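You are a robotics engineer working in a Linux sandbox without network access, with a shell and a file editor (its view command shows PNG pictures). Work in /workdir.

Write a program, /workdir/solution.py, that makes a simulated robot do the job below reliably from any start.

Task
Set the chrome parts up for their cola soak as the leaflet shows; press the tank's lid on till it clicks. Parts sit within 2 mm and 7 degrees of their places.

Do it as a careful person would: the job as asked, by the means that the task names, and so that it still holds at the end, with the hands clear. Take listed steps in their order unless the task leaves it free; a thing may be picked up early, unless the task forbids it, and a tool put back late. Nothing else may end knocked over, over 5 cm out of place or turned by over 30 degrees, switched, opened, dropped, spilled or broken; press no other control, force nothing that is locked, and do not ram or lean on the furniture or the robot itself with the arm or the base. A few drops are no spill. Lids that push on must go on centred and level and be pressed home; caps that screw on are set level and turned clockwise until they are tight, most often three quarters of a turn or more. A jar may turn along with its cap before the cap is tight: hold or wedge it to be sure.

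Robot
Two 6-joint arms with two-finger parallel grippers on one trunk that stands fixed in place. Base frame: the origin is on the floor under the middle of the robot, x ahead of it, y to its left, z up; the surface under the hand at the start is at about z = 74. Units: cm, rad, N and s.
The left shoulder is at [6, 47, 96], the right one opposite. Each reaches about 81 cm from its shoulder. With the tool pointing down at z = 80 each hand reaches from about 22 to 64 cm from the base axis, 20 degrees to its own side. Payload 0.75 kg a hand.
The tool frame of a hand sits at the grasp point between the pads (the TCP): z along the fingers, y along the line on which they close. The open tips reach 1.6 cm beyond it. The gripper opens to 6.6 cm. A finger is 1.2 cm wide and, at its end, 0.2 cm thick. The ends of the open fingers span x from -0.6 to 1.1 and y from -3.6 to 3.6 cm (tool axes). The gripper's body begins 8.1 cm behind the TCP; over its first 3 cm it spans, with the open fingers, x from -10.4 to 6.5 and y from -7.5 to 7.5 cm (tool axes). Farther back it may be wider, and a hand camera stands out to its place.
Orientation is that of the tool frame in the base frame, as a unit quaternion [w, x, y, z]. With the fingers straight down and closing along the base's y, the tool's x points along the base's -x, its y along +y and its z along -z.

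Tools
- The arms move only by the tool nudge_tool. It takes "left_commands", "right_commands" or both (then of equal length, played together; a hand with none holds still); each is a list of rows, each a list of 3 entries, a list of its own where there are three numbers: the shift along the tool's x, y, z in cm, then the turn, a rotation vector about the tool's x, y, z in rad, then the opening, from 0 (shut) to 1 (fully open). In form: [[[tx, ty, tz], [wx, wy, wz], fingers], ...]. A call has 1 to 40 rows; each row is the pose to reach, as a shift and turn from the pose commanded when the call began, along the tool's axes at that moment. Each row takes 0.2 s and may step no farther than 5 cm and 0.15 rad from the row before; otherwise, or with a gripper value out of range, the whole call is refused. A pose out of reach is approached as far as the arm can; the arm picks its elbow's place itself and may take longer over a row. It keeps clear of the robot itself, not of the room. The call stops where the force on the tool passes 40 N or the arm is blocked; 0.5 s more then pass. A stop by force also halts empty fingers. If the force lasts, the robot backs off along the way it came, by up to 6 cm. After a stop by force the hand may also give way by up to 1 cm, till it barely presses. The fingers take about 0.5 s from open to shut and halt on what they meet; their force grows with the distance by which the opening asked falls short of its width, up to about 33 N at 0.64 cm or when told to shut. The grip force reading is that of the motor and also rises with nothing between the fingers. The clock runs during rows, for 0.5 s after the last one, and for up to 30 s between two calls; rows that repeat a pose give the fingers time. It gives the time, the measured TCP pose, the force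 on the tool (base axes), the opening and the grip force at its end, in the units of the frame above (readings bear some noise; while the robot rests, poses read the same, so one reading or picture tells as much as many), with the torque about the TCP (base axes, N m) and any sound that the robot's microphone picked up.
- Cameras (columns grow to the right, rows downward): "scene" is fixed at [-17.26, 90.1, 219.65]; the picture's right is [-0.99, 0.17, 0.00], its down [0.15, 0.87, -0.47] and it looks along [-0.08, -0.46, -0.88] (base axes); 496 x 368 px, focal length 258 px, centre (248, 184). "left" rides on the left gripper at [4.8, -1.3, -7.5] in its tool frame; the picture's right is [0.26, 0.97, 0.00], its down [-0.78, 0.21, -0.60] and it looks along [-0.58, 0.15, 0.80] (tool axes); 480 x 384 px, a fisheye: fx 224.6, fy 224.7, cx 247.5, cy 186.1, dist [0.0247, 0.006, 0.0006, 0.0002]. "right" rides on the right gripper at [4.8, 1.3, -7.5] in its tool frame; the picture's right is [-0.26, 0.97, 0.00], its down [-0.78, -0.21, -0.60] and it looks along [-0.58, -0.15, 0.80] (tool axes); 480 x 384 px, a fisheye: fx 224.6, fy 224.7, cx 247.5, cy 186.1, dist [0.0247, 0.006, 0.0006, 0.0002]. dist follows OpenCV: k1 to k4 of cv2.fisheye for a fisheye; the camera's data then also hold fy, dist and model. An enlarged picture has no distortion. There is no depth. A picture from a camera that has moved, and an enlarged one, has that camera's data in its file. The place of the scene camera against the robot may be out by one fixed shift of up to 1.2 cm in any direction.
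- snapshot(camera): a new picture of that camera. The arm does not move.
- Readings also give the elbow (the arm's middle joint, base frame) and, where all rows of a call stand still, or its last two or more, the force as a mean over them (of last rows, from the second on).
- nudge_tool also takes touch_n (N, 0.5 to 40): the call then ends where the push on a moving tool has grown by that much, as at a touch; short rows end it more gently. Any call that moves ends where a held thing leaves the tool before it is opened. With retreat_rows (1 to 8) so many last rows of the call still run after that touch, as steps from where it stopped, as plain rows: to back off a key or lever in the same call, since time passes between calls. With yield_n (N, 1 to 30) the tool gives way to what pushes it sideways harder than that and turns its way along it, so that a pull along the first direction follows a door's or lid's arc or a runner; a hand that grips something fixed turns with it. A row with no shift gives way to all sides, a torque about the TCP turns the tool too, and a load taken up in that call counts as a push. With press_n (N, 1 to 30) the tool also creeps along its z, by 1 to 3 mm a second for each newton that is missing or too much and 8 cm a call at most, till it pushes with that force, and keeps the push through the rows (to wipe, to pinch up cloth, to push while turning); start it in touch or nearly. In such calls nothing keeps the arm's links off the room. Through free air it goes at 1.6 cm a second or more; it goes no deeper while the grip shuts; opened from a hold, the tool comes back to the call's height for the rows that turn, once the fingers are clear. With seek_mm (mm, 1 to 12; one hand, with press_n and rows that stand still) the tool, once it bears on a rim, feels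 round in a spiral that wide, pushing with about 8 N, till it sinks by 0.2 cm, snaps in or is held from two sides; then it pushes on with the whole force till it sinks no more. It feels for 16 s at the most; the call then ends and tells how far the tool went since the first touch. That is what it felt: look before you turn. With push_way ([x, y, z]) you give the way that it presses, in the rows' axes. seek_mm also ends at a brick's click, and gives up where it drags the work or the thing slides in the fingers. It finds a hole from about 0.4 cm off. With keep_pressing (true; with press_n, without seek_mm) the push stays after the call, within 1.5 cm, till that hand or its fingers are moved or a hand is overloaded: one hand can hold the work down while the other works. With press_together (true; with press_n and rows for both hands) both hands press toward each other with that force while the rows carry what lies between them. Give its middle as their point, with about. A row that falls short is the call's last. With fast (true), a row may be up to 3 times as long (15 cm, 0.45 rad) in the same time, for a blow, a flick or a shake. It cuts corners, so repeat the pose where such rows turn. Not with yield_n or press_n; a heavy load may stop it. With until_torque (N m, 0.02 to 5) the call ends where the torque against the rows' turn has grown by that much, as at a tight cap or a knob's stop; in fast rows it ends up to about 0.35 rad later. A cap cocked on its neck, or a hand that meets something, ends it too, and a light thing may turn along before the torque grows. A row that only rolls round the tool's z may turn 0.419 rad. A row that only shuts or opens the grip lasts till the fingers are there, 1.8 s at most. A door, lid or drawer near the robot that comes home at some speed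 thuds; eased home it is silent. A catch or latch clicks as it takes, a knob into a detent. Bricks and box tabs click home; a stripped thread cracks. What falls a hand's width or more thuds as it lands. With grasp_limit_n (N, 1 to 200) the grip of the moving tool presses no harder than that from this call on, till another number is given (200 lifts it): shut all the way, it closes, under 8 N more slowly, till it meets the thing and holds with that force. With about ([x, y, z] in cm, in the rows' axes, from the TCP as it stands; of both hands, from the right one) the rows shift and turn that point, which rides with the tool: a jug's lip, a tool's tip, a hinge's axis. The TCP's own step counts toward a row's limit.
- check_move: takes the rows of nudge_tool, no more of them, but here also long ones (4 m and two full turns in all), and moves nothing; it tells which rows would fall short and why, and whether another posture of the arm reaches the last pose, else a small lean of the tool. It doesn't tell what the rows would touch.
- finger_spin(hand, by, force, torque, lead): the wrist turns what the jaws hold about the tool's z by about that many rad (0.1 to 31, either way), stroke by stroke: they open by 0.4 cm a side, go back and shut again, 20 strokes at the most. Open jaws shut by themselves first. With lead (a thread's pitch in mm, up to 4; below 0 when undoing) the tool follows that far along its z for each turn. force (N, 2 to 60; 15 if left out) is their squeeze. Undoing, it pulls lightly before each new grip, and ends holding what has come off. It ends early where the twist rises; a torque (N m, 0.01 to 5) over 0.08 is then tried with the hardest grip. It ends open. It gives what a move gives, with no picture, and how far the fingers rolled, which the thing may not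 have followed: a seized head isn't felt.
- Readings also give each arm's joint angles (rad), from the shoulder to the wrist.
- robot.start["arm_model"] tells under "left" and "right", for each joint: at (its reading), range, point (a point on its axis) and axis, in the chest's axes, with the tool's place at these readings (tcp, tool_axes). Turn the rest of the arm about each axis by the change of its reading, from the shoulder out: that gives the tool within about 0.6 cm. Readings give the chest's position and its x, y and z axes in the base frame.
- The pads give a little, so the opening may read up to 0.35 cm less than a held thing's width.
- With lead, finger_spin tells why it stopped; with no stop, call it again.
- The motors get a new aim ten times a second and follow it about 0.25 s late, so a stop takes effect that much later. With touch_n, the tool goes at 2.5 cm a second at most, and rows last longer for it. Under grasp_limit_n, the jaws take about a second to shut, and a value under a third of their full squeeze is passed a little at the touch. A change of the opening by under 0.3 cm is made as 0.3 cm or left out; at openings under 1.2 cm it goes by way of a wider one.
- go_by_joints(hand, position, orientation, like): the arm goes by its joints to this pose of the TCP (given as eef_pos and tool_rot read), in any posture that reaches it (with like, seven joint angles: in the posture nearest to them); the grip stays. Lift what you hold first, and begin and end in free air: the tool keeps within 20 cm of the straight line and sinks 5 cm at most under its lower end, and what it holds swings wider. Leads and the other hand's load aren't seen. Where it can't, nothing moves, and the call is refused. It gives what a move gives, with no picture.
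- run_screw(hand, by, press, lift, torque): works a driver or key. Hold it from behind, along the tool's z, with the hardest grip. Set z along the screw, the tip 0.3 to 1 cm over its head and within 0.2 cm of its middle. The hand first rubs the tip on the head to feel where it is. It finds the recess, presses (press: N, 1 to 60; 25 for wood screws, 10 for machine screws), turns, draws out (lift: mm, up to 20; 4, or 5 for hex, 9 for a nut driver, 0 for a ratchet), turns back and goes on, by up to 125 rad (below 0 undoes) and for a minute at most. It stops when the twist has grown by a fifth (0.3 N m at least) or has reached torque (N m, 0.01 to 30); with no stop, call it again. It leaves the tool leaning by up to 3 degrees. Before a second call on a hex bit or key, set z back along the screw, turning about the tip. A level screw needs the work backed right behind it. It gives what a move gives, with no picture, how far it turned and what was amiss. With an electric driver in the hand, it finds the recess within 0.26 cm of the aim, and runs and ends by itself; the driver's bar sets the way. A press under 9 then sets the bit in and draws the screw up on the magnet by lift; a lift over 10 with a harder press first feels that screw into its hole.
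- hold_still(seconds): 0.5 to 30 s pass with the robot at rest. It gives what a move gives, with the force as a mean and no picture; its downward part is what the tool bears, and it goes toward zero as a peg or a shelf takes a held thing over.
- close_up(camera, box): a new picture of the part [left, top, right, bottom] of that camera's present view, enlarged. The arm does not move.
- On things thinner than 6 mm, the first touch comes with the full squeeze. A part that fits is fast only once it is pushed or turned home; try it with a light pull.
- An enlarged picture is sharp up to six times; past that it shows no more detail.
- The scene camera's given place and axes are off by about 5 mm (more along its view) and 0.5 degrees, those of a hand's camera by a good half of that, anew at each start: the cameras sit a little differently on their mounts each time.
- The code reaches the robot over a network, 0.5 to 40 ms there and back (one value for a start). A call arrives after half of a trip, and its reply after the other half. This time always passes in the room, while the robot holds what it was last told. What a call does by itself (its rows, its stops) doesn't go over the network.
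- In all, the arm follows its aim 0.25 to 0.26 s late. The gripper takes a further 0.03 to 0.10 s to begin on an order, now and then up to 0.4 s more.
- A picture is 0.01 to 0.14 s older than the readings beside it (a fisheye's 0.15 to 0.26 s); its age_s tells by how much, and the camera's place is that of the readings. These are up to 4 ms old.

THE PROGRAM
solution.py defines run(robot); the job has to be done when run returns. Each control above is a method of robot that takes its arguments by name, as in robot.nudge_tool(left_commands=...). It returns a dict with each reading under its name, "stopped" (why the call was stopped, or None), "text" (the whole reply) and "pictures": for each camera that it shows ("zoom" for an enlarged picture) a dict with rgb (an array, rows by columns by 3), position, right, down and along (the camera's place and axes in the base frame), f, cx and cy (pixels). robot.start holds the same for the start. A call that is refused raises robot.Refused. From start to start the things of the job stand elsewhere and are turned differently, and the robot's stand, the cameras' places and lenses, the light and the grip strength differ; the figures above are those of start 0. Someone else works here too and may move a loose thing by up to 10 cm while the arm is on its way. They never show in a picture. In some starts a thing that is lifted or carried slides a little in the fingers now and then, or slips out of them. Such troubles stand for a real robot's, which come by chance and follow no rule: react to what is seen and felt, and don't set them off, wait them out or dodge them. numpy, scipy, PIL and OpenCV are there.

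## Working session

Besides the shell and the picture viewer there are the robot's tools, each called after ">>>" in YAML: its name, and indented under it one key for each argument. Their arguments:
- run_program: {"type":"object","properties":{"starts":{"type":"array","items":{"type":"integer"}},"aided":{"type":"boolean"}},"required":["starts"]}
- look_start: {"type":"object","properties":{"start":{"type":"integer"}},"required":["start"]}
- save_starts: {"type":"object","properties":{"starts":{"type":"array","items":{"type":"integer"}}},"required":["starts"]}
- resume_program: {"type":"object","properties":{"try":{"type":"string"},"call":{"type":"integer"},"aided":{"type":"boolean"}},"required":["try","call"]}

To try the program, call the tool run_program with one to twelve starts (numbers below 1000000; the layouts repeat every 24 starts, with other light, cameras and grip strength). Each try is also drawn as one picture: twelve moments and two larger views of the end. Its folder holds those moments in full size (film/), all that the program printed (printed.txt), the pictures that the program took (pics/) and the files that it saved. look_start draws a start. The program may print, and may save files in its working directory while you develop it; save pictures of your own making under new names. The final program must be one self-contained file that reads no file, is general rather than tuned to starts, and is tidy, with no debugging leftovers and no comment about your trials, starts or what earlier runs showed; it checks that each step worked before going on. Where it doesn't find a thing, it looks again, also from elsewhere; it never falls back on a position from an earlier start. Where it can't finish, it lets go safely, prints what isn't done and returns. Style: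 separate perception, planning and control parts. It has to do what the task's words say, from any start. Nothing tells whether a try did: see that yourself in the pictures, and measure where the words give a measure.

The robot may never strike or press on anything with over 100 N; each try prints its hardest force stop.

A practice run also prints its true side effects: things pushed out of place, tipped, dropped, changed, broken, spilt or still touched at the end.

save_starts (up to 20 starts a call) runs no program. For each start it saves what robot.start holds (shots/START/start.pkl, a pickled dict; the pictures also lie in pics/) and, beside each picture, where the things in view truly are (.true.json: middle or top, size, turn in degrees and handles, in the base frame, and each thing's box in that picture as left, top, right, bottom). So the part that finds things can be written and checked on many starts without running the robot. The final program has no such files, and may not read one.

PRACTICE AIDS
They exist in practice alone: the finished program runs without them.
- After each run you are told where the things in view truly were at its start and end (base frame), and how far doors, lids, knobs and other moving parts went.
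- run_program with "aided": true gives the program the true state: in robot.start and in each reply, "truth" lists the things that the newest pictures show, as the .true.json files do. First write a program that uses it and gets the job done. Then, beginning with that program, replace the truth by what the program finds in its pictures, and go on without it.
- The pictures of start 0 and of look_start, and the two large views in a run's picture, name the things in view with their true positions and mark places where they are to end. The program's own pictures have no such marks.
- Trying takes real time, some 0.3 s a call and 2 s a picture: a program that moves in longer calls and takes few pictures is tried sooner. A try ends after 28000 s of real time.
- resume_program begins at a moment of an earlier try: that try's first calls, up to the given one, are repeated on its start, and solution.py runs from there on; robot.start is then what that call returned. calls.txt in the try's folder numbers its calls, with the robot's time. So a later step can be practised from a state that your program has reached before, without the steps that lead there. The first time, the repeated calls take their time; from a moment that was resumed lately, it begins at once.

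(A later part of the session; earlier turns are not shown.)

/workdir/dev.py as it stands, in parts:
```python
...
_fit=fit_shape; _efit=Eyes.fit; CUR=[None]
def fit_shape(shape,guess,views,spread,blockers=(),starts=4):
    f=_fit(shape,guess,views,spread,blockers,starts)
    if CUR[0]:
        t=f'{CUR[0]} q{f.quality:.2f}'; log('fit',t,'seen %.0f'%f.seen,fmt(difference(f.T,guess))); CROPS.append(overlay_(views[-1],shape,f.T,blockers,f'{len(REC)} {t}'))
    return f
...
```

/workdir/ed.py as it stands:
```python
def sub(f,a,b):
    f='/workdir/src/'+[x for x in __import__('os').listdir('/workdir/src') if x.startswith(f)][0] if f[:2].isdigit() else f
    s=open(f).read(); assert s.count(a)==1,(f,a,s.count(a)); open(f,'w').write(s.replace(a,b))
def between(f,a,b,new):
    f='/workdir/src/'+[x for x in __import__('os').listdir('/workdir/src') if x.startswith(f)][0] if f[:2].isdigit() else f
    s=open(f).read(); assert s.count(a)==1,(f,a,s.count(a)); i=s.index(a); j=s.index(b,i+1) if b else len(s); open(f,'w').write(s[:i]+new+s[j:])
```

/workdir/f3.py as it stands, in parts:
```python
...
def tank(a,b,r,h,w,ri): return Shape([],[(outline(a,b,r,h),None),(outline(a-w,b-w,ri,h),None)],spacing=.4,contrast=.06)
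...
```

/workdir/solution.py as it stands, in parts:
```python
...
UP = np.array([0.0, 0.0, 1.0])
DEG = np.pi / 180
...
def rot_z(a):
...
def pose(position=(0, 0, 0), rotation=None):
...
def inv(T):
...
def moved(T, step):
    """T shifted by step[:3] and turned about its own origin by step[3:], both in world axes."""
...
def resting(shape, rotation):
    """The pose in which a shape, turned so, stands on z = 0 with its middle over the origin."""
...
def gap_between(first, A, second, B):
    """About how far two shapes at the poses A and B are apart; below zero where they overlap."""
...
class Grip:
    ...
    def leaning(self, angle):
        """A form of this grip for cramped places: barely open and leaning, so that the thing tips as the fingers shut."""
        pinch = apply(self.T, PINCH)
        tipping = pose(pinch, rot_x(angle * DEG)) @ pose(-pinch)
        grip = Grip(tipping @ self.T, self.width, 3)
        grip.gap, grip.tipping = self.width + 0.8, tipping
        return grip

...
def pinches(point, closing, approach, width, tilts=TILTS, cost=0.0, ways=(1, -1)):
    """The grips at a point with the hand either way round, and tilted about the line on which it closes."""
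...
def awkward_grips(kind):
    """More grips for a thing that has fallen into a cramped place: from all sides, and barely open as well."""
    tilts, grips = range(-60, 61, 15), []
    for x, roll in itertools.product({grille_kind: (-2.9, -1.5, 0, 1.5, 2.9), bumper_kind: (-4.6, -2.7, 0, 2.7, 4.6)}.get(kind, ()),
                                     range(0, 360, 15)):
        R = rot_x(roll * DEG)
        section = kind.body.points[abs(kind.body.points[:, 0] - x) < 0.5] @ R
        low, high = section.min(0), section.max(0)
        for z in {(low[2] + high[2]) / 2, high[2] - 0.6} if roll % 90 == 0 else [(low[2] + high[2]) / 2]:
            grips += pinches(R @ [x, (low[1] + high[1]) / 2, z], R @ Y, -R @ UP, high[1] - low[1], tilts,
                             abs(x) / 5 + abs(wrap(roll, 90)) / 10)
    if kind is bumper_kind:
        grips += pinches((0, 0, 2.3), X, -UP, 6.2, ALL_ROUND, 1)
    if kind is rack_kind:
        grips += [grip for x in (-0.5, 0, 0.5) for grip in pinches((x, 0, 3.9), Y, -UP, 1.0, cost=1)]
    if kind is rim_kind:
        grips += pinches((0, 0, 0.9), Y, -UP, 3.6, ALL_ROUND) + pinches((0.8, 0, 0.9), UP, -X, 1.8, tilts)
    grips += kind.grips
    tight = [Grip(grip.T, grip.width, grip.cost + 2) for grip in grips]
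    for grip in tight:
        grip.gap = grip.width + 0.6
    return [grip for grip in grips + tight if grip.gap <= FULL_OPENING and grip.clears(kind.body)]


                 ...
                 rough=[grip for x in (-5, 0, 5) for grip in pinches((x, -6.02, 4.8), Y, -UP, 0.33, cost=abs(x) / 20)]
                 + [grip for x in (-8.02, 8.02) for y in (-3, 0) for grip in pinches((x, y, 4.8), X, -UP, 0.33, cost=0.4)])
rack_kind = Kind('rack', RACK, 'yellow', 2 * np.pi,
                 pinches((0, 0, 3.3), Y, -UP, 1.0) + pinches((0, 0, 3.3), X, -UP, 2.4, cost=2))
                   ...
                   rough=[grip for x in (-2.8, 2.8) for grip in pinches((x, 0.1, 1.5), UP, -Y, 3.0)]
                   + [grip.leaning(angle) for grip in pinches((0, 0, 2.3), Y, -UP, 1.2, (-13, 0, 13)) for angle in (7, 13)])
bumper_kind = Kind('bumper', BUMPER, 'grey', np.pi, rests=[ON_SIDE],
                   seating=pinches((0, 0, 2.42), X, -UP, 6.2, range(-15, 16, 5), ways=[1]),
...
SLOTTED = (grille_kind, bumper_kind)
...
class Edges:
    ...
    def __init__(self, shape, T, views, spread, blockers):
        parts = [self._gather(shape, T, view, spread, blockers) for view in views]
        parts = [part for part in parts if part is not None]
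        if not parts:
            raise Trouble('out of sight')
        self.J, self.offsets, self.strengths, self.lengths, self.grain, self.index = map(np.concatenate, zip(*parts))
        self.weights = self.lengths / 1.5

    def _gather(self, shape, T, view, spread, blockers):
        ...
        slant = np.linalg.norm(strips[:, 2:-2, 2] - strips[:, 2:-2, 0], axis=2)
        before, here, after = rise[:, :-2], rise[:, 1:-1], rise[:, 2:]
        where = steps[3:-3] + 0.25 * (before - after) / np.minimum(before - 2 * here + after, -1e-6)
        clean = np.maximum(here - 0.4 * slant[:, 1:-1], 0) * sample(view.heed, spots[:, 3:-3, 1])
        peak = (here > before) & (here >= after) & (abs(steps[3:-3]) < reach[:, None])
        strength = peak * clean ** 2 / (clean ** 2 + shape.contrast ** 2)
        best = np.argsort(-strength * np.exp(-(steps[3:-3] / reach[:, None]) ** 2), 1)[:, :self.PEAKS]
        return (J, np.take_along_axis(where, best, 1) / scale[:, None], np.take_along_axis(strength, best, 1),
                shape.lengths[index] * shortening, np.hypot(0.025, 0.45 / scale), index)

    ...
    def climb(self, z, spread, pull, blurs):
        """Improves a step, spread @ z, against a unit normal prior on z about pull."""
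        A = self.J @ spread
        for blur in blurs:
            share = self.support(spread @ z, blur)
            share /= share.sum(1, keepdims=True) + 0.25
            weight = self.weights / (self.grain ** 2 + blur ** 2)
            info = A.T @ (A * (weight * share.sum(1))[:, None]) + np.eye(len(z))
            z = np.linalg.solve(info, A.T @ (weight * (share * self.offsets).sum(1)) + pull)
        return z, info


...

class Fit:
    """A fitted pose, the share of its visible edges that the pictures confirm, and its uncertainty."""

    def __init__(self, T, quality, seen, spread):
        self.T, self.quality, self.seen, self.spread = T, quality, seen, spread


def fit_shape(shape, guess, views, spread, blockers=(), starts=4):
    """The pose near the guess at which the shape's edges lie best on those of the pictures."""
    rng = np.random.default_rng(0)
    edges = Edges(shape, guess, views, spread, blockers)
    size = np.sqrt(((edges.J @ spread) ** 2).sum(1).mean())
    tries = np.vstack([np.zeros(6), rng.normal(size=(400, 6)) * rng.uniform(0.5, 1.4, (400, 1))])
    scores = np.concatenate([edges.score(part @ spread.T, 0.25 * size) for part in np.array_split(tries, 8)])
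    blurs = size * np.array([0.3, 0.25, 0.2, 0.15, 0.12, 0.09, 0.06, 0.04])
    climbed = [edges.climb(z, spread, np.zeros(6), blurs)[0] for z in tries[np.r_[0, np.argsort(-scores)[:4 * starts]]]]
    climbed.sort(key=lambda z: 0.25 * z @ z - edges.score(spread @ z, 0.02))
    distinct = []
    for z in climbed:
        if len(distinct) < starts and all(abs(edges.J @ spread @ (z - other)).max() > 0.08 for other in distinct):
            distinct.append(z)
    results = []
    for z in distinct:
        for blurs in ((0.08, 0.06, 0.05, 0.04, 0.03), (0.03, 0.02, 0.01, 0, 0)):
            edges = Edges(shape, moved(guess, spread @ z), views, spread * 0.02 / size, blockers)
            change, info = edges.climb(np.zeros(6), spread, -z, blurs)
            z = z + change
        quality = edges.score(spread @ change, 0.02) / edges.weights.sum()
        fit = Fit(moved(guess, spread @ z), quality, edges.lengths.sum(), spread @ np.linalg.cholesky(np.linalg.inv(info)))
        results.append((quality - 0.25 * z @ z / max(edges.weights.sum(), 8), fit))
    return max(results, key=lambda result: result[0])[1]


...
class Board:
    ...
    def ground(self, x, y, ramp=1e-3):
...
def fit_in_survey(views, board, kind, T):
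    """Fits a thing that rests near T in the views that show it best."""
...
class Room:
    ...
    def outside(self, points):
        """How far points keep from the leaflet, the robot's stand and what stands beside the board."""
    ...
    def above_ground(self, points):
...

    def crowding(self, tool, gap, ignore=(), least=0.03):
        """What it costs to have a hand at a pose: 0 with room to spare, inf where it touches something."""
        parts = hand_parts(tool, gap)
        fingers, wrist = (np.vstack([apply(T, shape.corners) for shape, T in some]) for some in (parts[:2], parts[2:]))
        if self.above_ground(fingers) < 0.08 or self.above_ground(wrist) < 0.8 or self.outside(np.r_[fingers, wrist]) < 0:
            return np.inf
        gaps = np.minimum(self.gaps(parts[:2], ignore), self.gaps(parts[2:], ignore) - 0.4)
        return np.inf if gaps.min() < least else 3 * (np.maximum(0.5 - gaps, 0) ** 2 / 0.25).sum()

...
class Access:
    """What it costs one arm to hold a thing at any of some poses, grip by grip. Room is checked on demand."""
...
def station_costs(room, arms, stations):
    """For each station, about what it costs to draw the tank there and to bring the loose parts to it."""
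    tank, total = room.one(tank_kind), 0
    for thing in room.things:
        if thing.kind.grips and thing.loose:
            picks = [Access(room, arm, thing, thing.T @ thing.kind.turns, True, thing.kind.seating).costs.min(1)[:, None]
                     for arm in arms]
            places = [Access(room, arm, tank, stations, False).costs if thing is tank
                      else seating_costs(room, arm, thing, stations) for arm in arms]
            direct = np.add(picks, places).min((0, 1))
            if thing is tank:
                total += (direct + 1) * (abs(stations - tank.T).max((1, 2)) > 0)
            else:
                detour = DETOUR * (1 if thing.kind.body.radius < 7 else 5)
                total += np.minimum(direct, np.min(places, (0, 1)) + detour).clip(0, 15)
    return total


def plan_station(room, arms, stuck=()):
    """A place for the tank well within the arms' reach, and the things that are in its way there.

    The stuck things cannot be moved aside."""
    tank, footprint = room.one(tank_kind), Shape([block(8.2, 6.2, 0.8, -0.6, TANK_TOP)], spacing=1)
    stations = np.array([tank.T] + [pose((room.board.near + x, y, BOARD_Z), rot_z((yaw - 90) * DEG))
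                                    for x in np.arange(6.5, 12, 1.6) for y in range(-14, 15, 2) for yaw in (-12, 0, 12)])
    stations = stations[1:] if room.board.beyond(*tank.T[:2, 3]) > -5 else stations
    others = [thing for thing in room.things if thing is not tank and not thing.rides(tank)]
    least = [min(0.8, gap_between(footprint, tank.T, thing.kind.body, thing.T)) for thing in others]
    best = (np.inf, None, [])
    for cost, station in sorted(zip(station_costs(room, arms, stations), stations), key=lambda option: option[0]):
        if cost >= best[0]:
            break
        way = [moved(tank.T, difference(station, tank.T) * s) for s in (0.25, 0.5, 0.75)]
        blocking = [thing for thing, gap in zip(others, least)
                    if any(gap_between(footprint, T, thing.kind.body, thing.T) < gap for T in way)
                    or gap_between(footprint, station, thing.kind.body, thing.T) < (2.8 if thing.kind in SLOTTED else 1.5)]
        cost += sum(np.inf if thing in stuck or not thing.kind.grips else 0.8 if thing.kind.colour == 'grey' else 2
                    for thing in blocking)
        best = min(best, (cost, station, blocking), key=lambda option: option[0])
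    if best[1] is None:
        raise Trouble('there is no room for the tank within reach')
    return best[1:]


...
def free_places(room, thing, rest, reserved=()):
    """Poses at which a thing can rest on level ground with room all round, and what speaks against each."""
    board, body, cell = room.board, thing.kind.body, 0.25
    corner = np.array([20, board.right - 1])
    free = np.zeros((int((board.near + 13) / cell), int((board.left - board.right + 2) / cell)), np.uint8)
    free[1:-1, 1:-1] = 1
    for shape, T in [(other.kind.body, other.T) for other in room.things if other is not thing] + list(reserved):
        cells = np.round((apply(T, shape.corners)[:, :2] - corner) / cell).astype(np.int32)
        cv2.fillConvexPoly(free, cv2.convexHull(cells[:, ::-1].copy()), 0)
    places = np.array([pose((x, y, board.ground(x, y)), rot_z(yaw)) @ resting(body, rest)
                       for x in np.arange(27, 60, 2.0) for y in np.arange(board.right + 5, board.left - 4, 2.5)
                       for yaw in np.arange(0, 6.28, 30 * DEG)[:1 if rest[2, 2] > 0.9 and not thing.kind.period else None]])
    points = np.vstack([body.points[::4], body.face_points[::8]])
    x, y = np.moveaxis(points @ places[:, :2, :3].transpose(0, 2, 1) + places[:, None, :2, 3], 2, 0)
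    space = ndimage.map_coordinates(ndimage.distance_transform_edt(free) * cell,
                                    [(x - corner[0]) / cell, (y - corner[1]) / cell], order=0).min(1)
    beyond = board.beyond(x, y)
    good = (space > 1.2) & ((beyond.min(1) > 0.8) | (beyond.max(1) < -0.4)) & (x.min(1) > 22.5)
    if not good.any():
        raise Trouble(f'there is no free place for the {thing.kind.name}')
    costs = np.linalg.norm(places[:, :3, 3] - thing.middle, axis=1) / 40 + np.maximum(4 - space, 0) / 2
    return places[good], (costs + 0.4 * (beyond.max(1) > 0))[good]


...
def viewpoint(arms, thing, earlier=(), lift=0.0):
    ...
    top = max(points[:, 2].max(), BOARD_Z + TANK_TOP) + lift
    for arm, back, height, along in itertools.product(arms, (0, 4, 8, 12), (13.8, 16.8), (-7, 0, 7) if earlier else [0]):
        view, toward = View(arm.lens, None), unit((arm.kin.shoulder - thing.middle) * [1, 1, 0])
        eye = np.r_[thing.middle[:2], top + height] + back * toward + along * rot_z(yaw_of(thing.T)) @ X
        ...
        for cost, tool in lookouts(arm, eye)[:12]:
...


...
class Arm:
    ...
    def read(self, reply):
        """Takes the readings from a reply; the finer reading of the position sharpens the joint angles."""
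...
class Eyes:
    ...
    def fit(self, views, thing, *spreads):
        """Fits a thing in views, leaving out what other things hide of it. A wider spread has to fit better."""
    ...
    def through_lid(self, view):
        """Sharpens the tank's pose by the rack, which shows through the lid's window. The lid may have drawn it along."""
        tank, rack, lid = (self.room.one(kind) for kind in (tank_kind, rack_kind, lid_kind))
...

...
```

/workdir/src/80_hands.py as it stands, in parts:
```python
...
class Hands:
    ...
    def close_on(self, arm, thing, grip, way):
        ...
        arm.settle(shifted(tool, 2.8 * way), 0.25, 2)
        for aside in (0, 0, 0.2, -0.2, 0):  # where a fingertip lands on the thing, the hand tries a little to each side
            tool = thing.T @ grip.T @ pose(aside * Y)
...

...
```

```bash
cd /workdir; cat src/45_detect.py src/47_fallen.py
```

```text
def ground_spread(board, kind, T, shift, turn):
    """How far a thing on the ground may be from T; across the board's edge its tilt is unsure as well."""
    rise, tilt = (0.15, min(6, 15 / kind.body.radius)) if board.astride(kind.body, T) else (0.03, 0.4)
    tilt = tilt if T[2, 2] > 0.9 else max(tilt, 4)
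    return spread_of(np.eye(3), (shift, shift, rise), (tilt, tilt, turn), T[:3, :3] @ kind.body.middle)


def clearest_views(views, shape, T, count):
    """The views that show most of a shape at a pose."""
    points = apply(T, shape.points[::4])
    return sorted(views, key=lambda view: -in_sight(view, points).mean()
                  / np.linalg.norm(view.T[:3, 3] - points.mean(0)))[:count]


def chrome_share(views, shape, T):
    """How much of a shape's top is without colour in the views, as chrome is that mirrors the ceiling."""
    facing = shape.face_normals @ T[2, :3]
    points = apply(T, shape.face_points[facing > facing.max() - 0.15])
    colours = np.vstack([sample(view.rgb, view.project(points)[:, None])[in_sight(view, points), 0] for view in views])
    return colour_masks(colours)['grey'].sum() / max(len(colours), 1)


def shows_spokes(view, T):
    """Whether the upper face of the rim at T shows five spokes."""
    angles = np.arange(80) * 2 * np.pi / 80
    rings = np.array([np.c_[r * np.cos(angles), r * np.sin(angles), np.full(80, 0.85)] for r in (0.75, 0.95, 1.15, 1.35)])
    points = apply(T, RIM.middle) + np.sign(T[2, 2]) * rings @ T[:3, :3].T
    power = abs(np.fft.rfft(sample(edge_features(view), view.project(points))[..., 0].mean(0)) / 80) ** 2
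    return power[[5, 10, 15]].sum() > 0.45 * (power[3:20].sum() + 1e-4)


def free_spots(overhead, board, things):
    """Which spots of the work area are not covered by the things."""
    free = ((overhead.spots[..., 0] < board.near + 30) & (overhead.spots[..., 1] > board.right)).astype(np.uint8)
    for thing in things:
        cells = (apply(thing.T, thing.kind.body.corners)[:, 1::-1] - overhead.spots[0, 0, 1::-1]) / Overhead.CELL
        cv2.fillConvexPoly(free, cv2.convexHull(np.round(cells).astype(np.int32)), 0)
    return free > 0


def fit_in_survey(views, board, kind, T):
    """Fits a thing that rests near T in the views that show it best."""
    views = clearest_views(views, kind.coarse, T, 4)
    fit = fit_shape(kind.coarse, T, views, ground_spread(board, kind, T, 0.2, 15 / kind.body.radius), starts=2)
    if kind.colour == 'grey':
        fit.quality *= min(1, chrome_share(views, kind.coarse, fit.T) / 0.7)
    return fit


def relocated(views, board, thing):
    """The best fit of a thing that is as high as it was, but may stand anywhere."""
    overhead = Overhead(views, board)
    guesses = overhead.matches(thing.kind, np.eye(3), free_spots(overhead, board, []), 4, thing.T[2, 3] - BOARD_Z)
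    return max((fit_in_survey(views, board, thing.kind, T) for T in guesses + [thing.T]), key=lambda fit: fit.quality)


def candidates(overhead, board, kind, known, refuted):
    """Fitted poses at which a thing of a kind may lie clear of the known things, the best first."""
    free, fits = free_spots(overhead, board, known), []
    refuted = [thing for thing in refuted if thing.kind is kind]
    for rest in kind.rests:
        for T in overhead.matches(kind, rest, free, len(refuted) + (5 if kind.colour == 'grey' else 2)):
            guesses = [board.rested(kind.body, T)]
            if board.astride(kind.body, T):
                guesses.append(raised(T, BOARD_Z - apply(T, kind.body.corners)[:, 2].min()))
            fit = max((fit_in_survey(overhead.views, board, kind, guess) for guess in guesses), key=lambda fit: fit.quality)
            fit.quality *= 1 if rest[2, 2] > 0.1 else 0.6 if kind is rim_kind else 0.85
            tried = any(np.linalg.norm(apply(fit.T, kind.body.middle) - thing.middle) < 0.6
                        and abs(fit.T[2, 2] - thing.T[2, 2]) < 0.5 for thing in refuted)
            clear = all(gap_between(kind.body, fit.T, thing.kind.body, thing.T) > -0.2 for thing in known)
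            if fit.quality > 0.15 and clear and not tried:
                fits.append(fit)
    return sorted(fits, key=lambda fit: -fit.quality)[:6]


def detect(views, board, kinds, known, refuted=()):
    """The things of these kinds that the views show. Chrome parts look alike, so they are shared out together."""
    overhead, things = Overhead(views, board), []
    chrome = [kind for kind in kinds if kind.colour == 'grey']
    for kind in kinds:
        for fit in candidates(overhead, board, kind, known + things, refuted)[:1] if kind not in chrome else ():
            things.append(Thing(kind, fit.T))
    found = {kind: candidates(overhead, board, kind, known + things, refuted) for kind in set(chrome)}
    clash = {(a, b) for (first, a), (second, b)
             in itertools.product([(kind, fit) for kind in found for fit in found[kind]], repeat=2)
             if a is b or gap_between(first.body, a.T, second.body, b.T) < -0.2}
    choices = itertools.product(*(found[kind] + [None] for kind in chrome))
    best = max((fits for fits in choices if clash.isdisjoint(itertools.combinations(fits, 2))),
               key=lambda fits: sum(fit.quality for fit in fits if fit))
    return things + [Thing(kind, fit.T) for kind, fit in zip(chrome, best) if fit]


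# ======================================================================================
# Perception: a thing that has fallen onto others and lies any way round
# ======================================================================================

def colour_evidence(view, board, things, kind):
    """For each pixel: 1 where it has the kind's colour, below 0 where not, and 0 where something else may give it."""
    height, width = view.rgb.shape[:2]
    shows = colour_masks(view.rgb)[kind.colour]
    if kind.colour == 'grey':
        r, g, b = np.moveaxis(np.log(cv2.blur(view.rgb, (2, 2)) + 14.0), 2, 0)
        shows = np.clip((0.25 - np.hypot(np.maximum(abs(r - b + 0.06) - 0.11, 0), 2 * g - r - b)) / 0.15, 0, 1)
    telling = (sight_mask(view) > 0.9).astype(np.uint8)
    for thing in things:
        corners = thing.kind.body.corners
        points = apply(thing.T, corners[corners[:, 2] > 0.6 * corners[:, 2].max()] if thing.seat else corners)
        alike = thing.kind.colour == kind.colour or (thing.kind.colour, kind.colour) == ('wood', 'grey')
        if alike and in_sight(view, points).any():
            cv2.fillConvexPoly(telling, cv2.convexHull(np.round(view.project(points)).astype(np.int32)), 0)
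    x, y, _ = np.moveaxis(view.on_plane(np.dstack(np.meshgrid(np.arange(width), np.arange(height))), BOARD_Z), 2, 0)
    on_board = (board.beyond(x, y) < -0.4) & (x < board.near + 32)
    telling &= on_board | (shows < 0.3) | (kind.colour in ('yellow', 'red'))
    return ((1.5 * shows - 0.5) * telling * np.pad(np.ones((height - 2, width - 2)), 1)).astype(np.float32)


def colour_spot(views, board, things, kind):
    """The spot on the board at which the views show most of a kind's colour that no known thing explains."""
    x, y = np.meshgrid(np.arange(board.near, board.near + 28, 0.4), np.arange(board.right, board.left, 0.4))
    points, shown, seen = np.c_[x.ravel(), y.ravel(), np.full(x.size, BOARD_Z + 2)], 0, 1
    for view in views:
        weights = in_sight(view, points) * (unit(view.T[:3, 3] - points)[:, 2] > 0.6)
        evidence = sample(colour_evidence(view, board, things, kind), view.project(points)[:, None])[:, 0]
        shown, seen = shown + weights * np.maximum(evidence, 0), seen + weights
    spot = ndimage.gaussian_filter((shown / seen).reshape(x.shape), kind.body.radius / 0.8).argmax()
    return np.r_[points[spot, :2], BOARD_Z]


def without_edges_of(things, view):
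    """A copy of a view in which the edges of known things count for little."""
    view = copy.copy(view)
    view.heed = view.heed.copy()
    for thing in things:
        shape, others = thing.kind.shape, blockers_among([other for other in things if other is not thing])
        index = shape.visible(apply(inv(thing.T), view.T[:3, 3]))
        index = index[in_sight(view, apply(thing.T, shape.points[index]), others)]
        half = shape.tangents[index] * shape.lengths[index, None] / 2
        ends = np.round(view.project(apply(thing.T, shape.points[index, None] + np.stack([-half, half], 1))))
        width = 2 + 0.1 * view.f[0] / np.linalg.norm(view.T[:3, 3] - thing.middle)
        cv2.polylines(view.heed, list(ends.astype(np.int32)), False, 0.2, int(width))
    return view


def edge_field(view):
    """A picture's edges as the cosine and sine of twice their direction."""
    gx, gy = (cv2.Sobel(edge_features(view), cv2.CV_32F, *order, scale=0.25) for order in ((1, 0), (0, 1)))
    field = np.dstack([(gy * gy - gx * gx).sum(2), -2 * (gx * gy).sum(2)])
    return field * (view.heed * sight_mask(view) / (np.linalg.norm(field, axis=2) + 0.1 ** 2))[..., None]


class Relief:
    """How far spots round a centre are from the ground and the things on it; below zero inside them."""

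    CELL = 0.2

    def __init__(self, board, things, centre):
        self.corner = np.r_[centre[:2] - 18, TABLE_Z - 2]
        x, y = self.corner[:2, None, None] + self.CELL * np.indices((180, 180))
        heights = board.ground(x, y)
        solids = [apply(thing.T, corners) for thing in things for corners in thing.kind.body.solids
                  if corners[:, 2].max() != SLOT_TOP]  # the slots are hollow
        for points in solids:
            cells = np.round(16 * (points - self.corner)[:, 1::-1] / self.CELL).astype(np.int32)
            covered = cv2.fillConvexPoly(np.zeros(x.shape, np.uint8), cv2.convexHull(cells), 1, shift=4)
            tops = [-(a * x + b * y + d) / c for a, b, c, d in ConvexHull(points).equations if c > 0.1]
            heights = np.maximum(heights, covered * np.min(tops, 0))
        free = self.corner[2] + self.CELL * np.arange(90) > heights[..., None]
        self.distances = self.CELL * (ndimage.distance_transform_edt(free) - ndimage.distance_transform_edt(~free))

    def distance(self, points):
        cells = np.clip((points - self.corner) / self.CELL + 0.5, 0, np.subtract(self.distances.shape, 1)).astype(int)
        return self.distances[cells[..., 0], cells[..., 1], cells[..., 2]]


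class Clues:
    """Tells how well poses of a thing agree with several views, and with resting on the other things."""

    def __init__(self, views, board, things, kind, centre):
        self.views, self.kind, self.centre, self.rng = views, kind, centre, np.random.default_rng(0)
        self.relief = Relief(board, things, centre)
        self.images = [np.dstack([colour_evidence(view, board, things, kind), edge_field(view)]) for view in views]
        shape = LID_FRAME if kind is lid_kind else kind.body
        faces = self.rng.choice(len(shape.face_points), 120, False, shape.face_areas[:, 0] / shape.face_areas.sum())
        self.faces = shape.face_points[faces], shape.face_normals[faces]
        shape = kind.shape
        edges = self.rng.choice(len(shape.points), 120, False, shape.lengths / shape.lengths.sum())
        self.edges = shape.points[edges], shape.tangents[edges], shape.first[edges], shape.second[edges]
        self.sharp = shape.sharp[edges]

    def blur(self, size):
        blurs = [0.4 * size * view.f[0] / (view.T[2, 3] - self.centre[2]) for view in self.views]
        self.maps = [cv2.GaussianBlur(image, (0, 0), blur) * np.float32([1, 1 + blur / 2, 1 + blur / 2])
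                     for image, blur in zip(self.images, blurs)]

    def colour_match(self, poses):
        """Chrome shows its colour only where it mirrors the ceiling."""
        points, normals = (part @ poses[:, :3, :3].transpose(0, 2, 1) for part in self.faces)
        points, match, area = points + poses[:, None, :3, 3], 0, 0
        for view, image in zip(self.views, self.maps):
            toward = unit(view.T[:3, 3] - points)
            facing = np.maximum((normals * toward).sum(2), 0)
            if self.kind.colour == 'grey':
                facing *= np.clip(0.6 + 2 * (2 * facing * normals[..., 2] - toward[..., 2]), 0.1, 1)
            match, area = match + (facing * sample(image, view.project(points))[..., 0]).mean(1), area + facing.mean(1)
        return 2 * match / np.sqrt(area * len(self.views))

    def edge_match(self, poses):
        points, tangents, first, second = (part @ poses[:, :3, :3].transpose(0, 2, 1) for part in self.edges)
        points, match, length = points + poses[:, None, :3, 3], 0, 0
        for view, image in zip(self.views, self.maps):
            front, back = (((view.T[:3, 3] - points) * normals).sum(2) > 0 for normals in (first, second))
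            shown, uv = (front != back) | (front & self.sharp), view.project(points)
            u, v = np.moveaxis(unit(view.project(points + 0.01 * tangents) - uv), 2, 0)
            _, a, b = np.moveaxis(sample(image, uv), 2, 0)
            match = match + (shown * np.minimum(a * (u * u - v * v) + 2 * b * u * v, 0.7)).mean(1)
            length = length + shown.mean(1)
        return match / length

    def unrest(self, poses):
        """How far poses are from touching what is under them, above it or in it."""
        points = np.vstack([self.faces[0], self.edges[0]]) @ poses[:, :3, :3].transpose(0, 2, 1) + poses[:, None, :3, 3]
        overturned = (poses[:, 2, 2] < 0) & (self.kind not in (bumper_kind, funnel_kind))
        return np.maximum(abs(self.relief.distance(points).min(1) - 0.3) - 0.6, 0) + 5 * overturned

    def score(self, poses, size):
        return size * self.colour_match(poses) + self.edge_match(poses) - 0.1 * self.unrest(poses) / size

    def placed(self, turns, middles):
        poses = np.tile(np.eye(4), (len(turns), 1, 1))
        poses[:, :3, :3], poses[:, :3, 3] = turns, middles - turns @ self.kind.body.middle
        return poses

    def climbed(self, poses, size, count):
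        """The best of some poses after a random climb with steps of about that size."""
        self.blur(size)
        body, scores = self.kind.body, np.concatenate([self.score(part, size) for part in np.array_split(poses, 8)])
        best = np.argsort(-scores)[:count]
        poses, scores = poses[best], scores[best]
        levers = np.sort(np.ptp(body.corners, axis=0)[[[1, 2], [0, 2], [0, 1]]])[:, 1] / 2
        for _ in range(16):
            steps = self.rng.normal(size=(len(poses), 6)) * size * self.rng.uniform(0.1, 0.8, (len(poses), 1))
            tried = self.placed(poses[:, :3, :3] @ Rotation.from_rotvec(steps[:, 3:] / levers).as_matrix(),
                                poses[:, :3] @ np.r_[body.middle, 1] + steps[:, :3])
            gains = self.score(tried, size) - scores
            poses[gains > 0] = tried[gains > 0]
            scores += np.maximum(gains, 0)
        return poses[np.argsort(-scores)]

    def best_poses(self):
        """A random search from coarse to fine; midway the best poses are also tried rolled over and turned round."""
        middle = self.kind.body.middle
        poses = self.placed(Rotation.random(8000, self.rng).as_matrix(), self.centre + self.rng.uniform(-1, 1, (8000, 3)) * [9, 9, 5])
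        poses = self.climbed(self.climbed(poses, 1.5, 400), 0.8, 250)
        variants = [pose(middle + self.rng.normal(size=3) * 0.5, rot_x(roll * DEG) @ rot_z(yaw)) @ pose(-middle)
                    for roll in range(0, 360, 6) for yaw in (0, np.pi)]
        for _ in range(2):
            poses = np.vstack([poses] + [T @ variants for T in poses[distinct(self.kind, poses, 20, 1.0)]])
            poses = self.climbed(self.climbed(poses, 0.5, 250), 0.3, 120)
        return self.climbed(poses, 0.15, 100)


def distinct(kind, poses, count, apart):
    """The indices of the first poses at which a thing looks different from all those before."""
    corners = kind.body.middle + np.vstack([np.eye(3), -np.eye(3)]) * np.ptp(kind.body.corners, axis=0) / 2
    kept, looks = [], np.zeros((0, 6, 3))
    for k, T in enumerate(poses):
        if len(kept) < count and (np.linalg.norm(looks - apply(T, corners), axis=2).max(1) > apart).all():
            kept.append(k)
            looks = np.vstack([looks, [apply(T @ turn, corners) for turn in kind.turns]])
    return kept


def fallen_fit(views, board, things, kind, centre):
    """The best fit of a thing that lies somewhere round a centre, on the other things."""
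    views, body, fits = [without_edges_of(things, view) for view in views], kind.body, []
    clues = Clues(views, board, things, kind, centre)
    poses = clues.best_poses()
    for T in poses[distinct(kind, poses, 12, 0.6)]:
        turns = np.clip(20 / np.ptp(body.corners, axis=0)[[1, 0, 0]], 2, 10)
        fit = fit_shape(kind.shape, T, views, spread_of(T[:3, :3], 0.2, turns, T[:3, :3] @ body.middle),
                        blockers_among(things), 2)
        colour, unrest = clues.colour_match(fit.T[None])[0], clues.unrest(fit.T[None])[0]
        fit.quality *= np.clip(colour / 0.2, 0, 1) * np.exp(-(unrest / 0.3) ** 2)
        fits.append(fit)
    return max(fits, key=lambda fit: fit.quality)


def blockers_among(things):
    return [(LID_FRAME if thing.kind is lid_kind else thing.kind.body, thing.T, 0.1)
            for thing in things if thing.kind is not tank_kind]
```

```bash
cd /workdir; cat src/50_kin.py src/55_calibrate.py; cat build.py
```

```text
# ======================================================================================
# Planning: the arm's kinematics and calibration
# ======================================================================================

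JOINTS = [0, 1, 3, 4, 5, 6]  # the model's third joint is fixed


class Kinematics:
    """Forward and inverse kinematics of one arm in the base frame."""

    def __init__(self, model, chest):
        points = np.array(model['point'], float)
        upper = points[3] - points[1]
        self.shoulder = points[1] + chest
        self.upper = np.linalg.norm(upper)
        self.fore = np.linalg.norm(points[5] - points[3])
        self.hand = np.linalg.norm(model['tcp'] - points[5])
        self.bend = np.arccos(upper[2] / self.upper) - model['at'][1]
        self.sign = np.sign(model['axis'][0][2])

    def chain(self, q):
        """The tool's pose, and each joint's axis and a point on it."""
        turn = rot_z(self.sign * q[0])
        elbow = self.shoulder + turn @ rot_y(q[1] + self.bend)[:, 2] * self.upper
        fore = turn @ rot_y(q[1] + q[2])
        wrist = elbow + fore[:, 2] * self.fore
        rolled = fore @ rot_z(self.sign * q[3])
        R = rolled @ rot_y(q[4]) @ rot_z(self.sign * q[5])
        axes = np.array([self.sign * UP, turn[:, 1], turn[:, 1], self.sign * fore[:, 2], rolled[:, 1],
                         self.sign * R[:, 2]])
        return (pose(wrist + R[:, 2] * self.hand, R), axes,
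                np.array([self.shoulder, self.shoulder, elbow, wrist, wrist, wrist]))

    def forward(self, q):
        return self.chain(q)[0]

    def jacobian(self, q, point=None):
        T, axes, points = self.chain(q)
        return np.hstack([np.cross(axes, (T[:3, 3] if point is None else point) - points), axes]).T

    def inverse(self, T):
        """Joint angles (elbow up, wrist bent down) for one pose or many; out of reach, the stretched arm."""
        d = T[..., :3, 3] - self.hand * T[..., :3, 2] - self.shoulder
        span, azimuth = np.linalg.norm(d, axis=-1), np.arctan2(d[..., 1], d[..., 0])
        elbow = np.arccos(np.clip((span ** 2 - self.upper ** 2 - self.fore ** 2) / (2 * self.upper * self.fore), -1, 1))
        lean = (np.arccos(d[..., 2] / span)
                - np.arctan2(self.fore * np.sin(elbow), self.upper + self.fore * np.cos(elbow)))
        ca, sa, cp, sp = np.cos(azimuth), np.sin(azimuth), np.cos(lean + elbow), np.sin(lean + elbow)
        fore = np.stack([ca * cp, sa * cp, -sp, -sa, ca, 0 * ca, ca * sp, sa * sp, cp], -1)
        M = fore.reshape(span.shape + (3, 3)) @ T[..., :3, :3]
        return np.stack([self.sign * azimuth, lean - self.bend, elbow + self.bend,
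                         self.sign * np.arctan2(M[..., 1, 2], M[..., 0, 2]), np.arccos(np.clip(M[..., 2, 2], -1, 1)),
                         self.sign * np.arctan2(M[..., 2, 1], -M[..., 2, 0])], -1)


def strain(q):
    """How near postures are to the ends of the arm's reach and to its singular poses; inf beyond them."""
    _, lift, elbow, twist, bend, roll = np.moveaxis(q, -1, 0)
    allowed = (lift < 1.15) & (abs(elbow - 1.7) < 1.15) & (abs(twist) < 2.2) & (abs(bend - 1.2) < 0.9) & (abs(roll) < 2.9)
    excess = [(1.02 - elbow) / 0.26, abs(twist) / 1.5, (0.8 - bend) / 0.5, (bend - 1.85) / 0.25, (abs(roll) - 2.6) / 0.3]
    return np.where(allowed, (np.maximum(excess, 0) ** 2).sum(0), np.inf)


def camera_mount(side):
    """The hand camera's nominal pose in the tool frame."""
    s = 1 if side == 'left' else -1
    axes = np.array([[0.26 * s, 0.97, 0], [-0.78, 0.21 * s, -0.60], [-0.58, 0.15 * s, 0.80]]).T
    return pose((4.8, -1.3 * s, -7.5), Rotation.from_matrix(axes).as_matrix())


class Calibration:
    """Kalman filter that turns an arm's joint readings into true poses in the world frame.

    State: lasting joint offsets, passing joint offsets, the shoulder's shift, the camera mount's error."""

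    PASSING = np.array([0.4, 0.3, 0.4, 0.6, 0.5, 0.7]) * DEG

    def __init__(self, kinematics, side):
        self.kin = kinematics
        self.nominal_mount = camera_mount(side)
        self.x = np.zeros(21)
        self.P = np.diag(np.r_[np.array([1.5, 1.5, 2, 3, 3, 3.5]) * DEG, self.PASSING, 5.0, 5.0, 0.3,
                               [0.25] * 3, [0.3 * DEG] * 3] ** 2)
        self.last_q = None

    @property
    def offsets(self):
        return self.x[:6] + self.x[6:12]

    @property
    def mount(self):
        return moved(self.nominal_mount, self.x[15:])

    def tool(self, q):
        return shifted(self.kin.forward(q + self.offsets), self.x[12:15])

    def camera(self, q):
        return self.tool(q) @ self.mount

    def joints(self, T):
        """The readings at which the tool truly stands at T."""
        return self.kin.inverse(shifted(T, -self.x[12:15])) - self.offsets

    def advance(self, q):
        """Lets the passing offsets fade with the way that the joints have gone."""
        if self.last_q is not None:
            keep = np.exp(-np.linalg.norm((q - self.last_q) * [2, 1, 1, 1, 1, 0.5]) / 1.5)
            fade = np.ones(21)
            fade[6:12] = keep
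            self.x *= fade
            self.P *= np.outer(fade, fade)
            self.P[6:12, 6:12] += np.diag(self.PASSING ** 2) * (1 - keep ** 2 + 0.002)
        self.last_q = q

    def _sensitivity(self, q):
        J = self.kin.jacobian(q + self.offsets, self.camera(q)[:3, 3] - self.x[12:15])
        return np.hstack([J, J, np.eye(6)[:, :3], np.kron(np.eye(2), self.tool(q)[:3, :3])])

    def camera_spread(self, q):
        """Covariance of camera(q)."""
        H = self._sensitivity(q)
        return H @ self.P @ H.T

    def _correct(self, H, error, noise):
        gain = self.P @ H.T @ np.linalg.inv(H @ self.P @ H.T + noise)
        self.x = self.x + gain @ error
        self.P = self.P - gain @ H @ self.P
        self.P = (self.P + self.P.T) / 2

    def see_camera(self, q, T, noise):
        """Takes in a measured pose of the camera."""
        x0, P0 = self.x, self.P
        for _ in range(3):
            H = self._sensitivity(q)
            error = difference(T, self.camera(q)) + H @ (self.x - x0)
            self.x, self.P = x0, P0
            self._correct(H, error, noise)

    def see_mount(self, mount, noise):
        """Takes in a measured pose of the camera in the tool frame."""
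        self._correct(np.eye(21)[15:], difference(mount, self.mount), noise)


GRID_NOISE = np.diag([0.02] * 3 + [0.0005] * 3) ** 2


class Shot:
    """A hand camera's picture with the joint readings and the opening at which it was taken."""

    def __init__(self, picture, q, gap):
        self.picture, self.q, self.gap = picture, q, gap

    def view(self, cal, camera=None):
        view = View(self.picture, cal.camera(self.q) if camera is None else camera)
        view.blockers = [(shape, T, 0.08) for shape, T in hand_parts(view.T @ inv(cal.mount), self.gap)[:2]]
        return view


def anchor(cal, shot, origin):
    """Corrects the calibration by the grid in a picture; tells whether the grid was found."""
    cal.advance(shot.q)
    spread = cal.camera_spread(shot.q)
    view = shot.view(cal)
    for rough in (False, True)[int(np.trace(spread[:3, :3]) > 0.8 ** 2):]:
        found = fit_grid(view, origin, rough)
        if found:
            noise = np.linalg.inv(4 * found[1]) + GRID_NOISE
            miss = difference(found[0], view.T)
            if miss @ np.linalg.solve(spread + noise + 16 * GRID_NOISE, miss) < 35:
                cal.see_camera(shot.q, found[0], noise)
                return True
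    return False


def calibrate_arm(kinematics, side, shots):
    """An arm's calibration against the grid, up to a shift by whole heavy lines, and each shot's camera pose.

    The first shot settles which lines are the heavy ones; so each is taken first in turn, and the majority counts."""
    nominal = inv(camera_mount(side))
    tips = fit_shape(OPEN_TIPS, nominal, [View(shot.picture, np.eye(4)) for shot in shots[:6]],
                     spread_of(np.eye(3), 0.25, 0.3, -nominal[:3, 3]))
    trials = []
    for first in range(len(shots)):
        cal, cameras = Calibration(kinematics, side), {}
        cal.see_mount(inv(tips.T), np.diag([0.05] * 3 + [0.3 * DEG] * 3) ** 2)
        for shot in (shots[first:] + shots[:first]) * 2:
            if shot not in cameras and anchor(cal, shot, (0, 0)):
                cameras[shot] = cal.camera(shot.q)
        trials.append((cal, cameras))
    shifts = np.array([cal.x[12:14] for cal, _ in trials])
    agree = abs(wrap(shifts[:, None] - shifts, HEAVY_PITCH)).max(2) < GRID_PITCH / 2
    counts = np.array([len(cameras) for _, cameras in trials])
    cal, cameras = trials[np.argmax(agree @ counts + 0.1 * counts)]
    if len(cameras) < 0.55 * len(shots):
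        raise Trouble(f'the {side} camera does not make out the grid on the board')
    return cal, cameras


def calibrate(arms, shots):
    """Calibrates both arms in one world frame; returns a crossing of heavy grid lines and the views."""
    results = [calibrate_arm(arm.kin, arm.side, shots[arm]) for arm in arms]
    shifts = np.array([cal.x[12:14] for cal, _ in results])
    if abs(wrap(shifts[0] - shifts[1], HEAVY_PITCH)).max() > 1.3 * GRID_PITCH:
        raise Trouble('the two cameras disagree about the grid on the board')
    origin = np.angle(np.exp(-2j * np.pi * shifts / HEAVY_PITCH).sum(0)) * HEAVY_PITCH / (2 * np.pi)
    views = []
    for arm, (cal, cameras) in zip(arms, results):
        shift = np.r_[wrap(cal.x[12:14] + origin, HEAVY_PITCH) - cal.x[12:14], 0]
        cal.x[12:15] += shift
        arm.cal = cal
        views += [shot.view(cal, shifted(camera, shift)) for shot, camera in cameras.items()]
    return origin, views
import glob,sys,zlib,base64
parts=sorted(glob.glob('/workdir/src/*.py'))
lib=''.join(open(p).read() for p in parts)
open('/workdir/lib.py','w').write(lib)
ck=[f for f in sys.argv[1:] if f.endswith('.pkl')]; dev=[f for f in sys.argv[1:] if f.endswith('.py')]
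tail='\nCK=%r\n'%(base64.b64encode(zlib.compress(open(ck[0],'rb').read())) if ck else None) if dev else ''
open('/workdir/solution.py','w').write(lib+''.join('\n\n'+open(f).read() for f in dev)+tail)
```

```bash
cd /workdir; grep -n "\.seen\|\.spread\|\.index\b" src/*.py | cut -c1-150; python3 - <<'E'
from ed import *
sub('25','"""A form of this grip for cramped places: barely open and leaning, so that the thing tips as the fingers shut."""','"""This grip for cramped places: barely open and leaning, so that the thing tips as the fingers shut."""')
sub('25','''    for x, roll in itertools.product({grille_kind: (-2.9, -1.5, 0, 1.5, 2.9), bumper_kind: (-4.6, -2.7, 0, 2.7, 4.6)}.get(kind, ()),
                                     range(0, 360, 15)):
''','''    spots = {grille_kind: (-2.9, -1.5, 0, 1.5, 2.9), bumper_kind: (-4.6, -2.7, 0, 2.7, 4.6)}
    for x, roll in itertools.product(spots.get(kind, ()), range(0, 360, 15)):
''')
sub('25','''                 + [grip for x in (-8.02, 8.02) for y in (-3, 0) for grip in pinches((x, y, 4.8), X, -UP, 0.33, cost=0.4)])''',
'''                 + [grip for x in (-8.02, 8.02) for y in (-3, 0)
                    for grip in pinches((x, y, 4.8), X, -UP, 0.33, cost=0.4)])''')
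sub('25','''                   + [grip.leaning(angle) for grip in pinches((0, 0, 2.3), Y, -UP, 1.2, (-13, 0, 13)) for angle in (7, 13)])''',
'''                   + [grip.leaning(angle) for grip in pinches((0, 0, 2.3), Y, -UP, 1.2, (-13, 0, 13))
                      for angle in (7, 13)])''')
between('35','class Fit:','def fit_shape','''class Fit:
    """A fitted pose, and the share of its visible edges that the pictures confirm."""

    def __init__(self, T, quality):
        self.T, self.quality = T, quality


''')
sub('35',"Fit(moved(guess, spread @ z), quality, edges.lengths.sum(), spread @ np.linalg.cholesky(np.linalg.inv(info)))","Fit(moved(guess, spread @ z), quality)")
sub('35',"change, info = edges.climb(","change = edges.climb(")
sub('35',"        return z, info\n","        return z\n")
sub('35',"np.zeros(6), blurs)[0] for z","np.zeros(6), blurs) for z")
sub('35',"self.J, self.offsets, self.strengths, self.lengths, self.grain, self.index = map(np.concatenate, zip(*parts))\n        self.weights = self.lengths / 1.5","self.J, self.offsets, self.strengths, lengths, self.grain = map(np.concatenate, zip(*parts))\n        self.weights = lengths / 1.5")
sub('35',"np.hypot(0.025, 0.45 / scale), index)","np.hypot(0.025, 0.45 / scale))")
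sub('45',"    rings = np.array([np.c_[r * np.cos(angles), r * np.sin(angles), np.full(80, 0.85)] for r in (0.75, 0.95, 1.15, 1.35)])",
"    rings = np.array([np.c_[radius * np.cos(angles), radius * np.sin(angles), np.full(80, 0.85)]\n                      for radius in (0.75, 0.95, 1.15, 1.35)])")
sub('45',"            fit = max((fit_in_survey(overhead.views, board, kind, guess) for guess in guesses), key=lambda fit: fit.quality)",
"            fit = max((fit_in_survey(overhead.views, board, kind, guess) for guess in guesses),\n                      key=lambda fit: fit.quality)")
sub('47',"Rotation.random(8000, self.rng).as_matrix(), self.centre +","Rotation.random(8000, self.rng).as_matrix(),\n                            self.centre +")
between('50',"    allowed = (lift","    return np.where(allowed",'''    allowed = ((lift < 1.15) & (abs(elbow - 1.7) < 1.15)
               & (abs(twist) < 2.2) & (abs(bend - 1.2) < 0.9) & (abs(roll) < 2.9))
    excess = [(1.02 - elbow) / 0.26, abs(twist) / 1.5,
              (0.8 - bend) / 0.5, (bend - 1.85) / 0.25, (abs(roll) - 2.6) / 0.3]
''')
sub('60',"        if self.above_ground(fingers) < 0.08 or self.above_ground(wrist) < 0.8 or self.outside(np.r_[fingers, wrist]) < 0:",
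"        if (self.above_ground(fingers) < 0.08 or self.above_ground(wrist) < 0.8\n                or self.outside(np.r_[fingers, wrist]) < 0):")
sub('60',"def crowding(self, tool, gap, ignore=(), least=0.03):","def crowding(self, tool, gap, ignore):")
sub('60',"gaps.min() < least","gaps.min() < 0.03")
sub('65',"""            picks = [Access(room, arm, thing, thing.T @ thing.kind.turns, True, thing.kind.seating).costs.min(1)[:, None]
                     for arm in arms]
""","""            poses = thing.T @ thing.kind.turns
            picks = [Access(room, arm, thing, poses, True, thing.kind.seating).costs.min(1)[:, None] for arm in arms]
""")
sub('65',"for y in range(-14, 15, 2) for yaw in (-12, 0, 12)])","for y in range(-14, 15, 2)\n                                    for yaw in (-12, 0, 12)])")
sub('65',"""    least = [min(0.8, gap_between(footprint, tank.T, thing.kind.body, thing.T)) for thing in others]
""","""    margins = [(min(0.8, gap_between(footprint, tank.T, thing.kind.body, thing.T)),
                2.8 if thing.kind in SLOTTED else 1.5) for thing in others]
""")
sub('65',"""        blocking = [thing for thing, gap in zip(others, least)
                    if any(gap_between(footprint, T, thing.kind.body, thing.T) < gap for T in way)
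                    or gap_between(footprint, station, thing.kind.body, thing.T) < (2.8 if thing.kind in SLOTTED else 1.5)]
""","""        blocking = [thing for thing, (in_passing, at_station) in zip(others, margins)
                    if any(gap_between(footprint, T, thing.kind.body, thing.T) < in_passing for T in way)
                    or gap_between(footprint, station, thing.kind.body, thing.T) < at_station]
""")
sub('65',"""    places = np.array([pose((x, y, board.ground(x, y)), rot_z(yaw)) @ resting(body, rest)
""","""    yaws = [0] if rest[2, 2] > 0.9 and not thing.kind.period else np.arange(0, 6.28, 30 * DEG)
    places = np.array([pose((x, y, board.ground(x, y)), rot_z(yaw)) @ resting(body, rest)
""")
sub('65',"for yaw in np.arange(0, 6.28, 30 * DEG)[:1 if rest[2, 2] > 0.9 and not thing.kind.period else None]])","for yaw in yaws])")
sub('65',"""    for arm, back, height, along in itertools.product(arms, (0, 4, 8, 12), (13.8, 16.8), (-7, 0, 7) if earlier else [0]):
""","""    shifts = (-7, 0, 7) if earlier else [0]
    for arm, back, height, along in itertools.product(arms, (0, 4, 8, 12), (13.8, 16.8), shifts):
""")
sub('75','''"""Sharpens the tank's pose by the rack, which shows through the lid's window. The lid may have drawn it along."""''','''"""Sharpens the tank's pose by the rack, seen through the lid's window. The lid may have drawn it along."""''')
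sub('80',"  # where a fingertip lands on the thing, the hand tries a little to each side","  # if a fingertip lands on the thing, the hand tries a little aside")
sub('dev.py',"'seen %.0f'%f.seen,","")
E
python3 build.py; awk 'length>120{print FILENAME":"FNR": "$0}' solution.py; python3 -m pyflakes solution.py 2>&1 | head; python3 - <<'E'
import ast,re,collections
s=open('/workdir/solution.py').read(); t=ast.parse(s)
names=collections.Counter(re.findall(r'[A-Za-z_]\w*',s))
for n in ast.walk(t):
    if isinstance(n,(ast.FunctionDef,ast.ClassDef)) and names[n.name]<2: print('unused def',n.name)
    if isinstance(n,ast.Name) and isinstance(n.ctx,ast.Store) and names[n.id]<2: print('unused name',n.id,n.lineno)
loads={n.attr for n in ast.walk(t) if isinstance(n,ast.Attribute) and isinstance(n.ctx,ast.Load)}
print({n.attr for n in ast.walk(t) if isinstance(n,ast.Attribute) and isinstance(n.ctx,ast.Store)}-loads)
for f in ast.walk(t):
    if isinstance(f,ast.FunctionDef):
        ld={n.id for n in ast.walk(f) if isinstance(n,ast.Name) and isinstance(n.ctx,ast.Load)}
        st={n.id for n in ast.walk(f) if isinstance(n,ast.Name) and isinstance(n.ctx,ast.Store)}|{a.arg for a in f.args.args}
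        if st-ld-{'_','self'}: print(f.name,st-ld-{'_','self'})
E
```

```text
src/35_fit.py:43:        self.J, self.offsets, self.strengths, self.lengths, self.grain, self.index = map(np.concatenate, zip(*parts))
src/35_fit.py:109:        self.T, self.quality, self.seen, self.spread = T, quality, seen, spread
src/65_plan.py:47:            self.costs[self.grips.index(plan.grip)] = np.inf
src/75_eyes.py:91:        return max(fits, key=lambda fit: fit.quality * trust ** fits.index(fit))
python3.13: No module named pyflakes
{'lost'}
matches {'score'}
```

```bash
cd /workdir; python3 build.py dev.py t_a.py; python3 -c "import ast;ast.parse(open('solution.py').read())"
```

```text
(no output)
```

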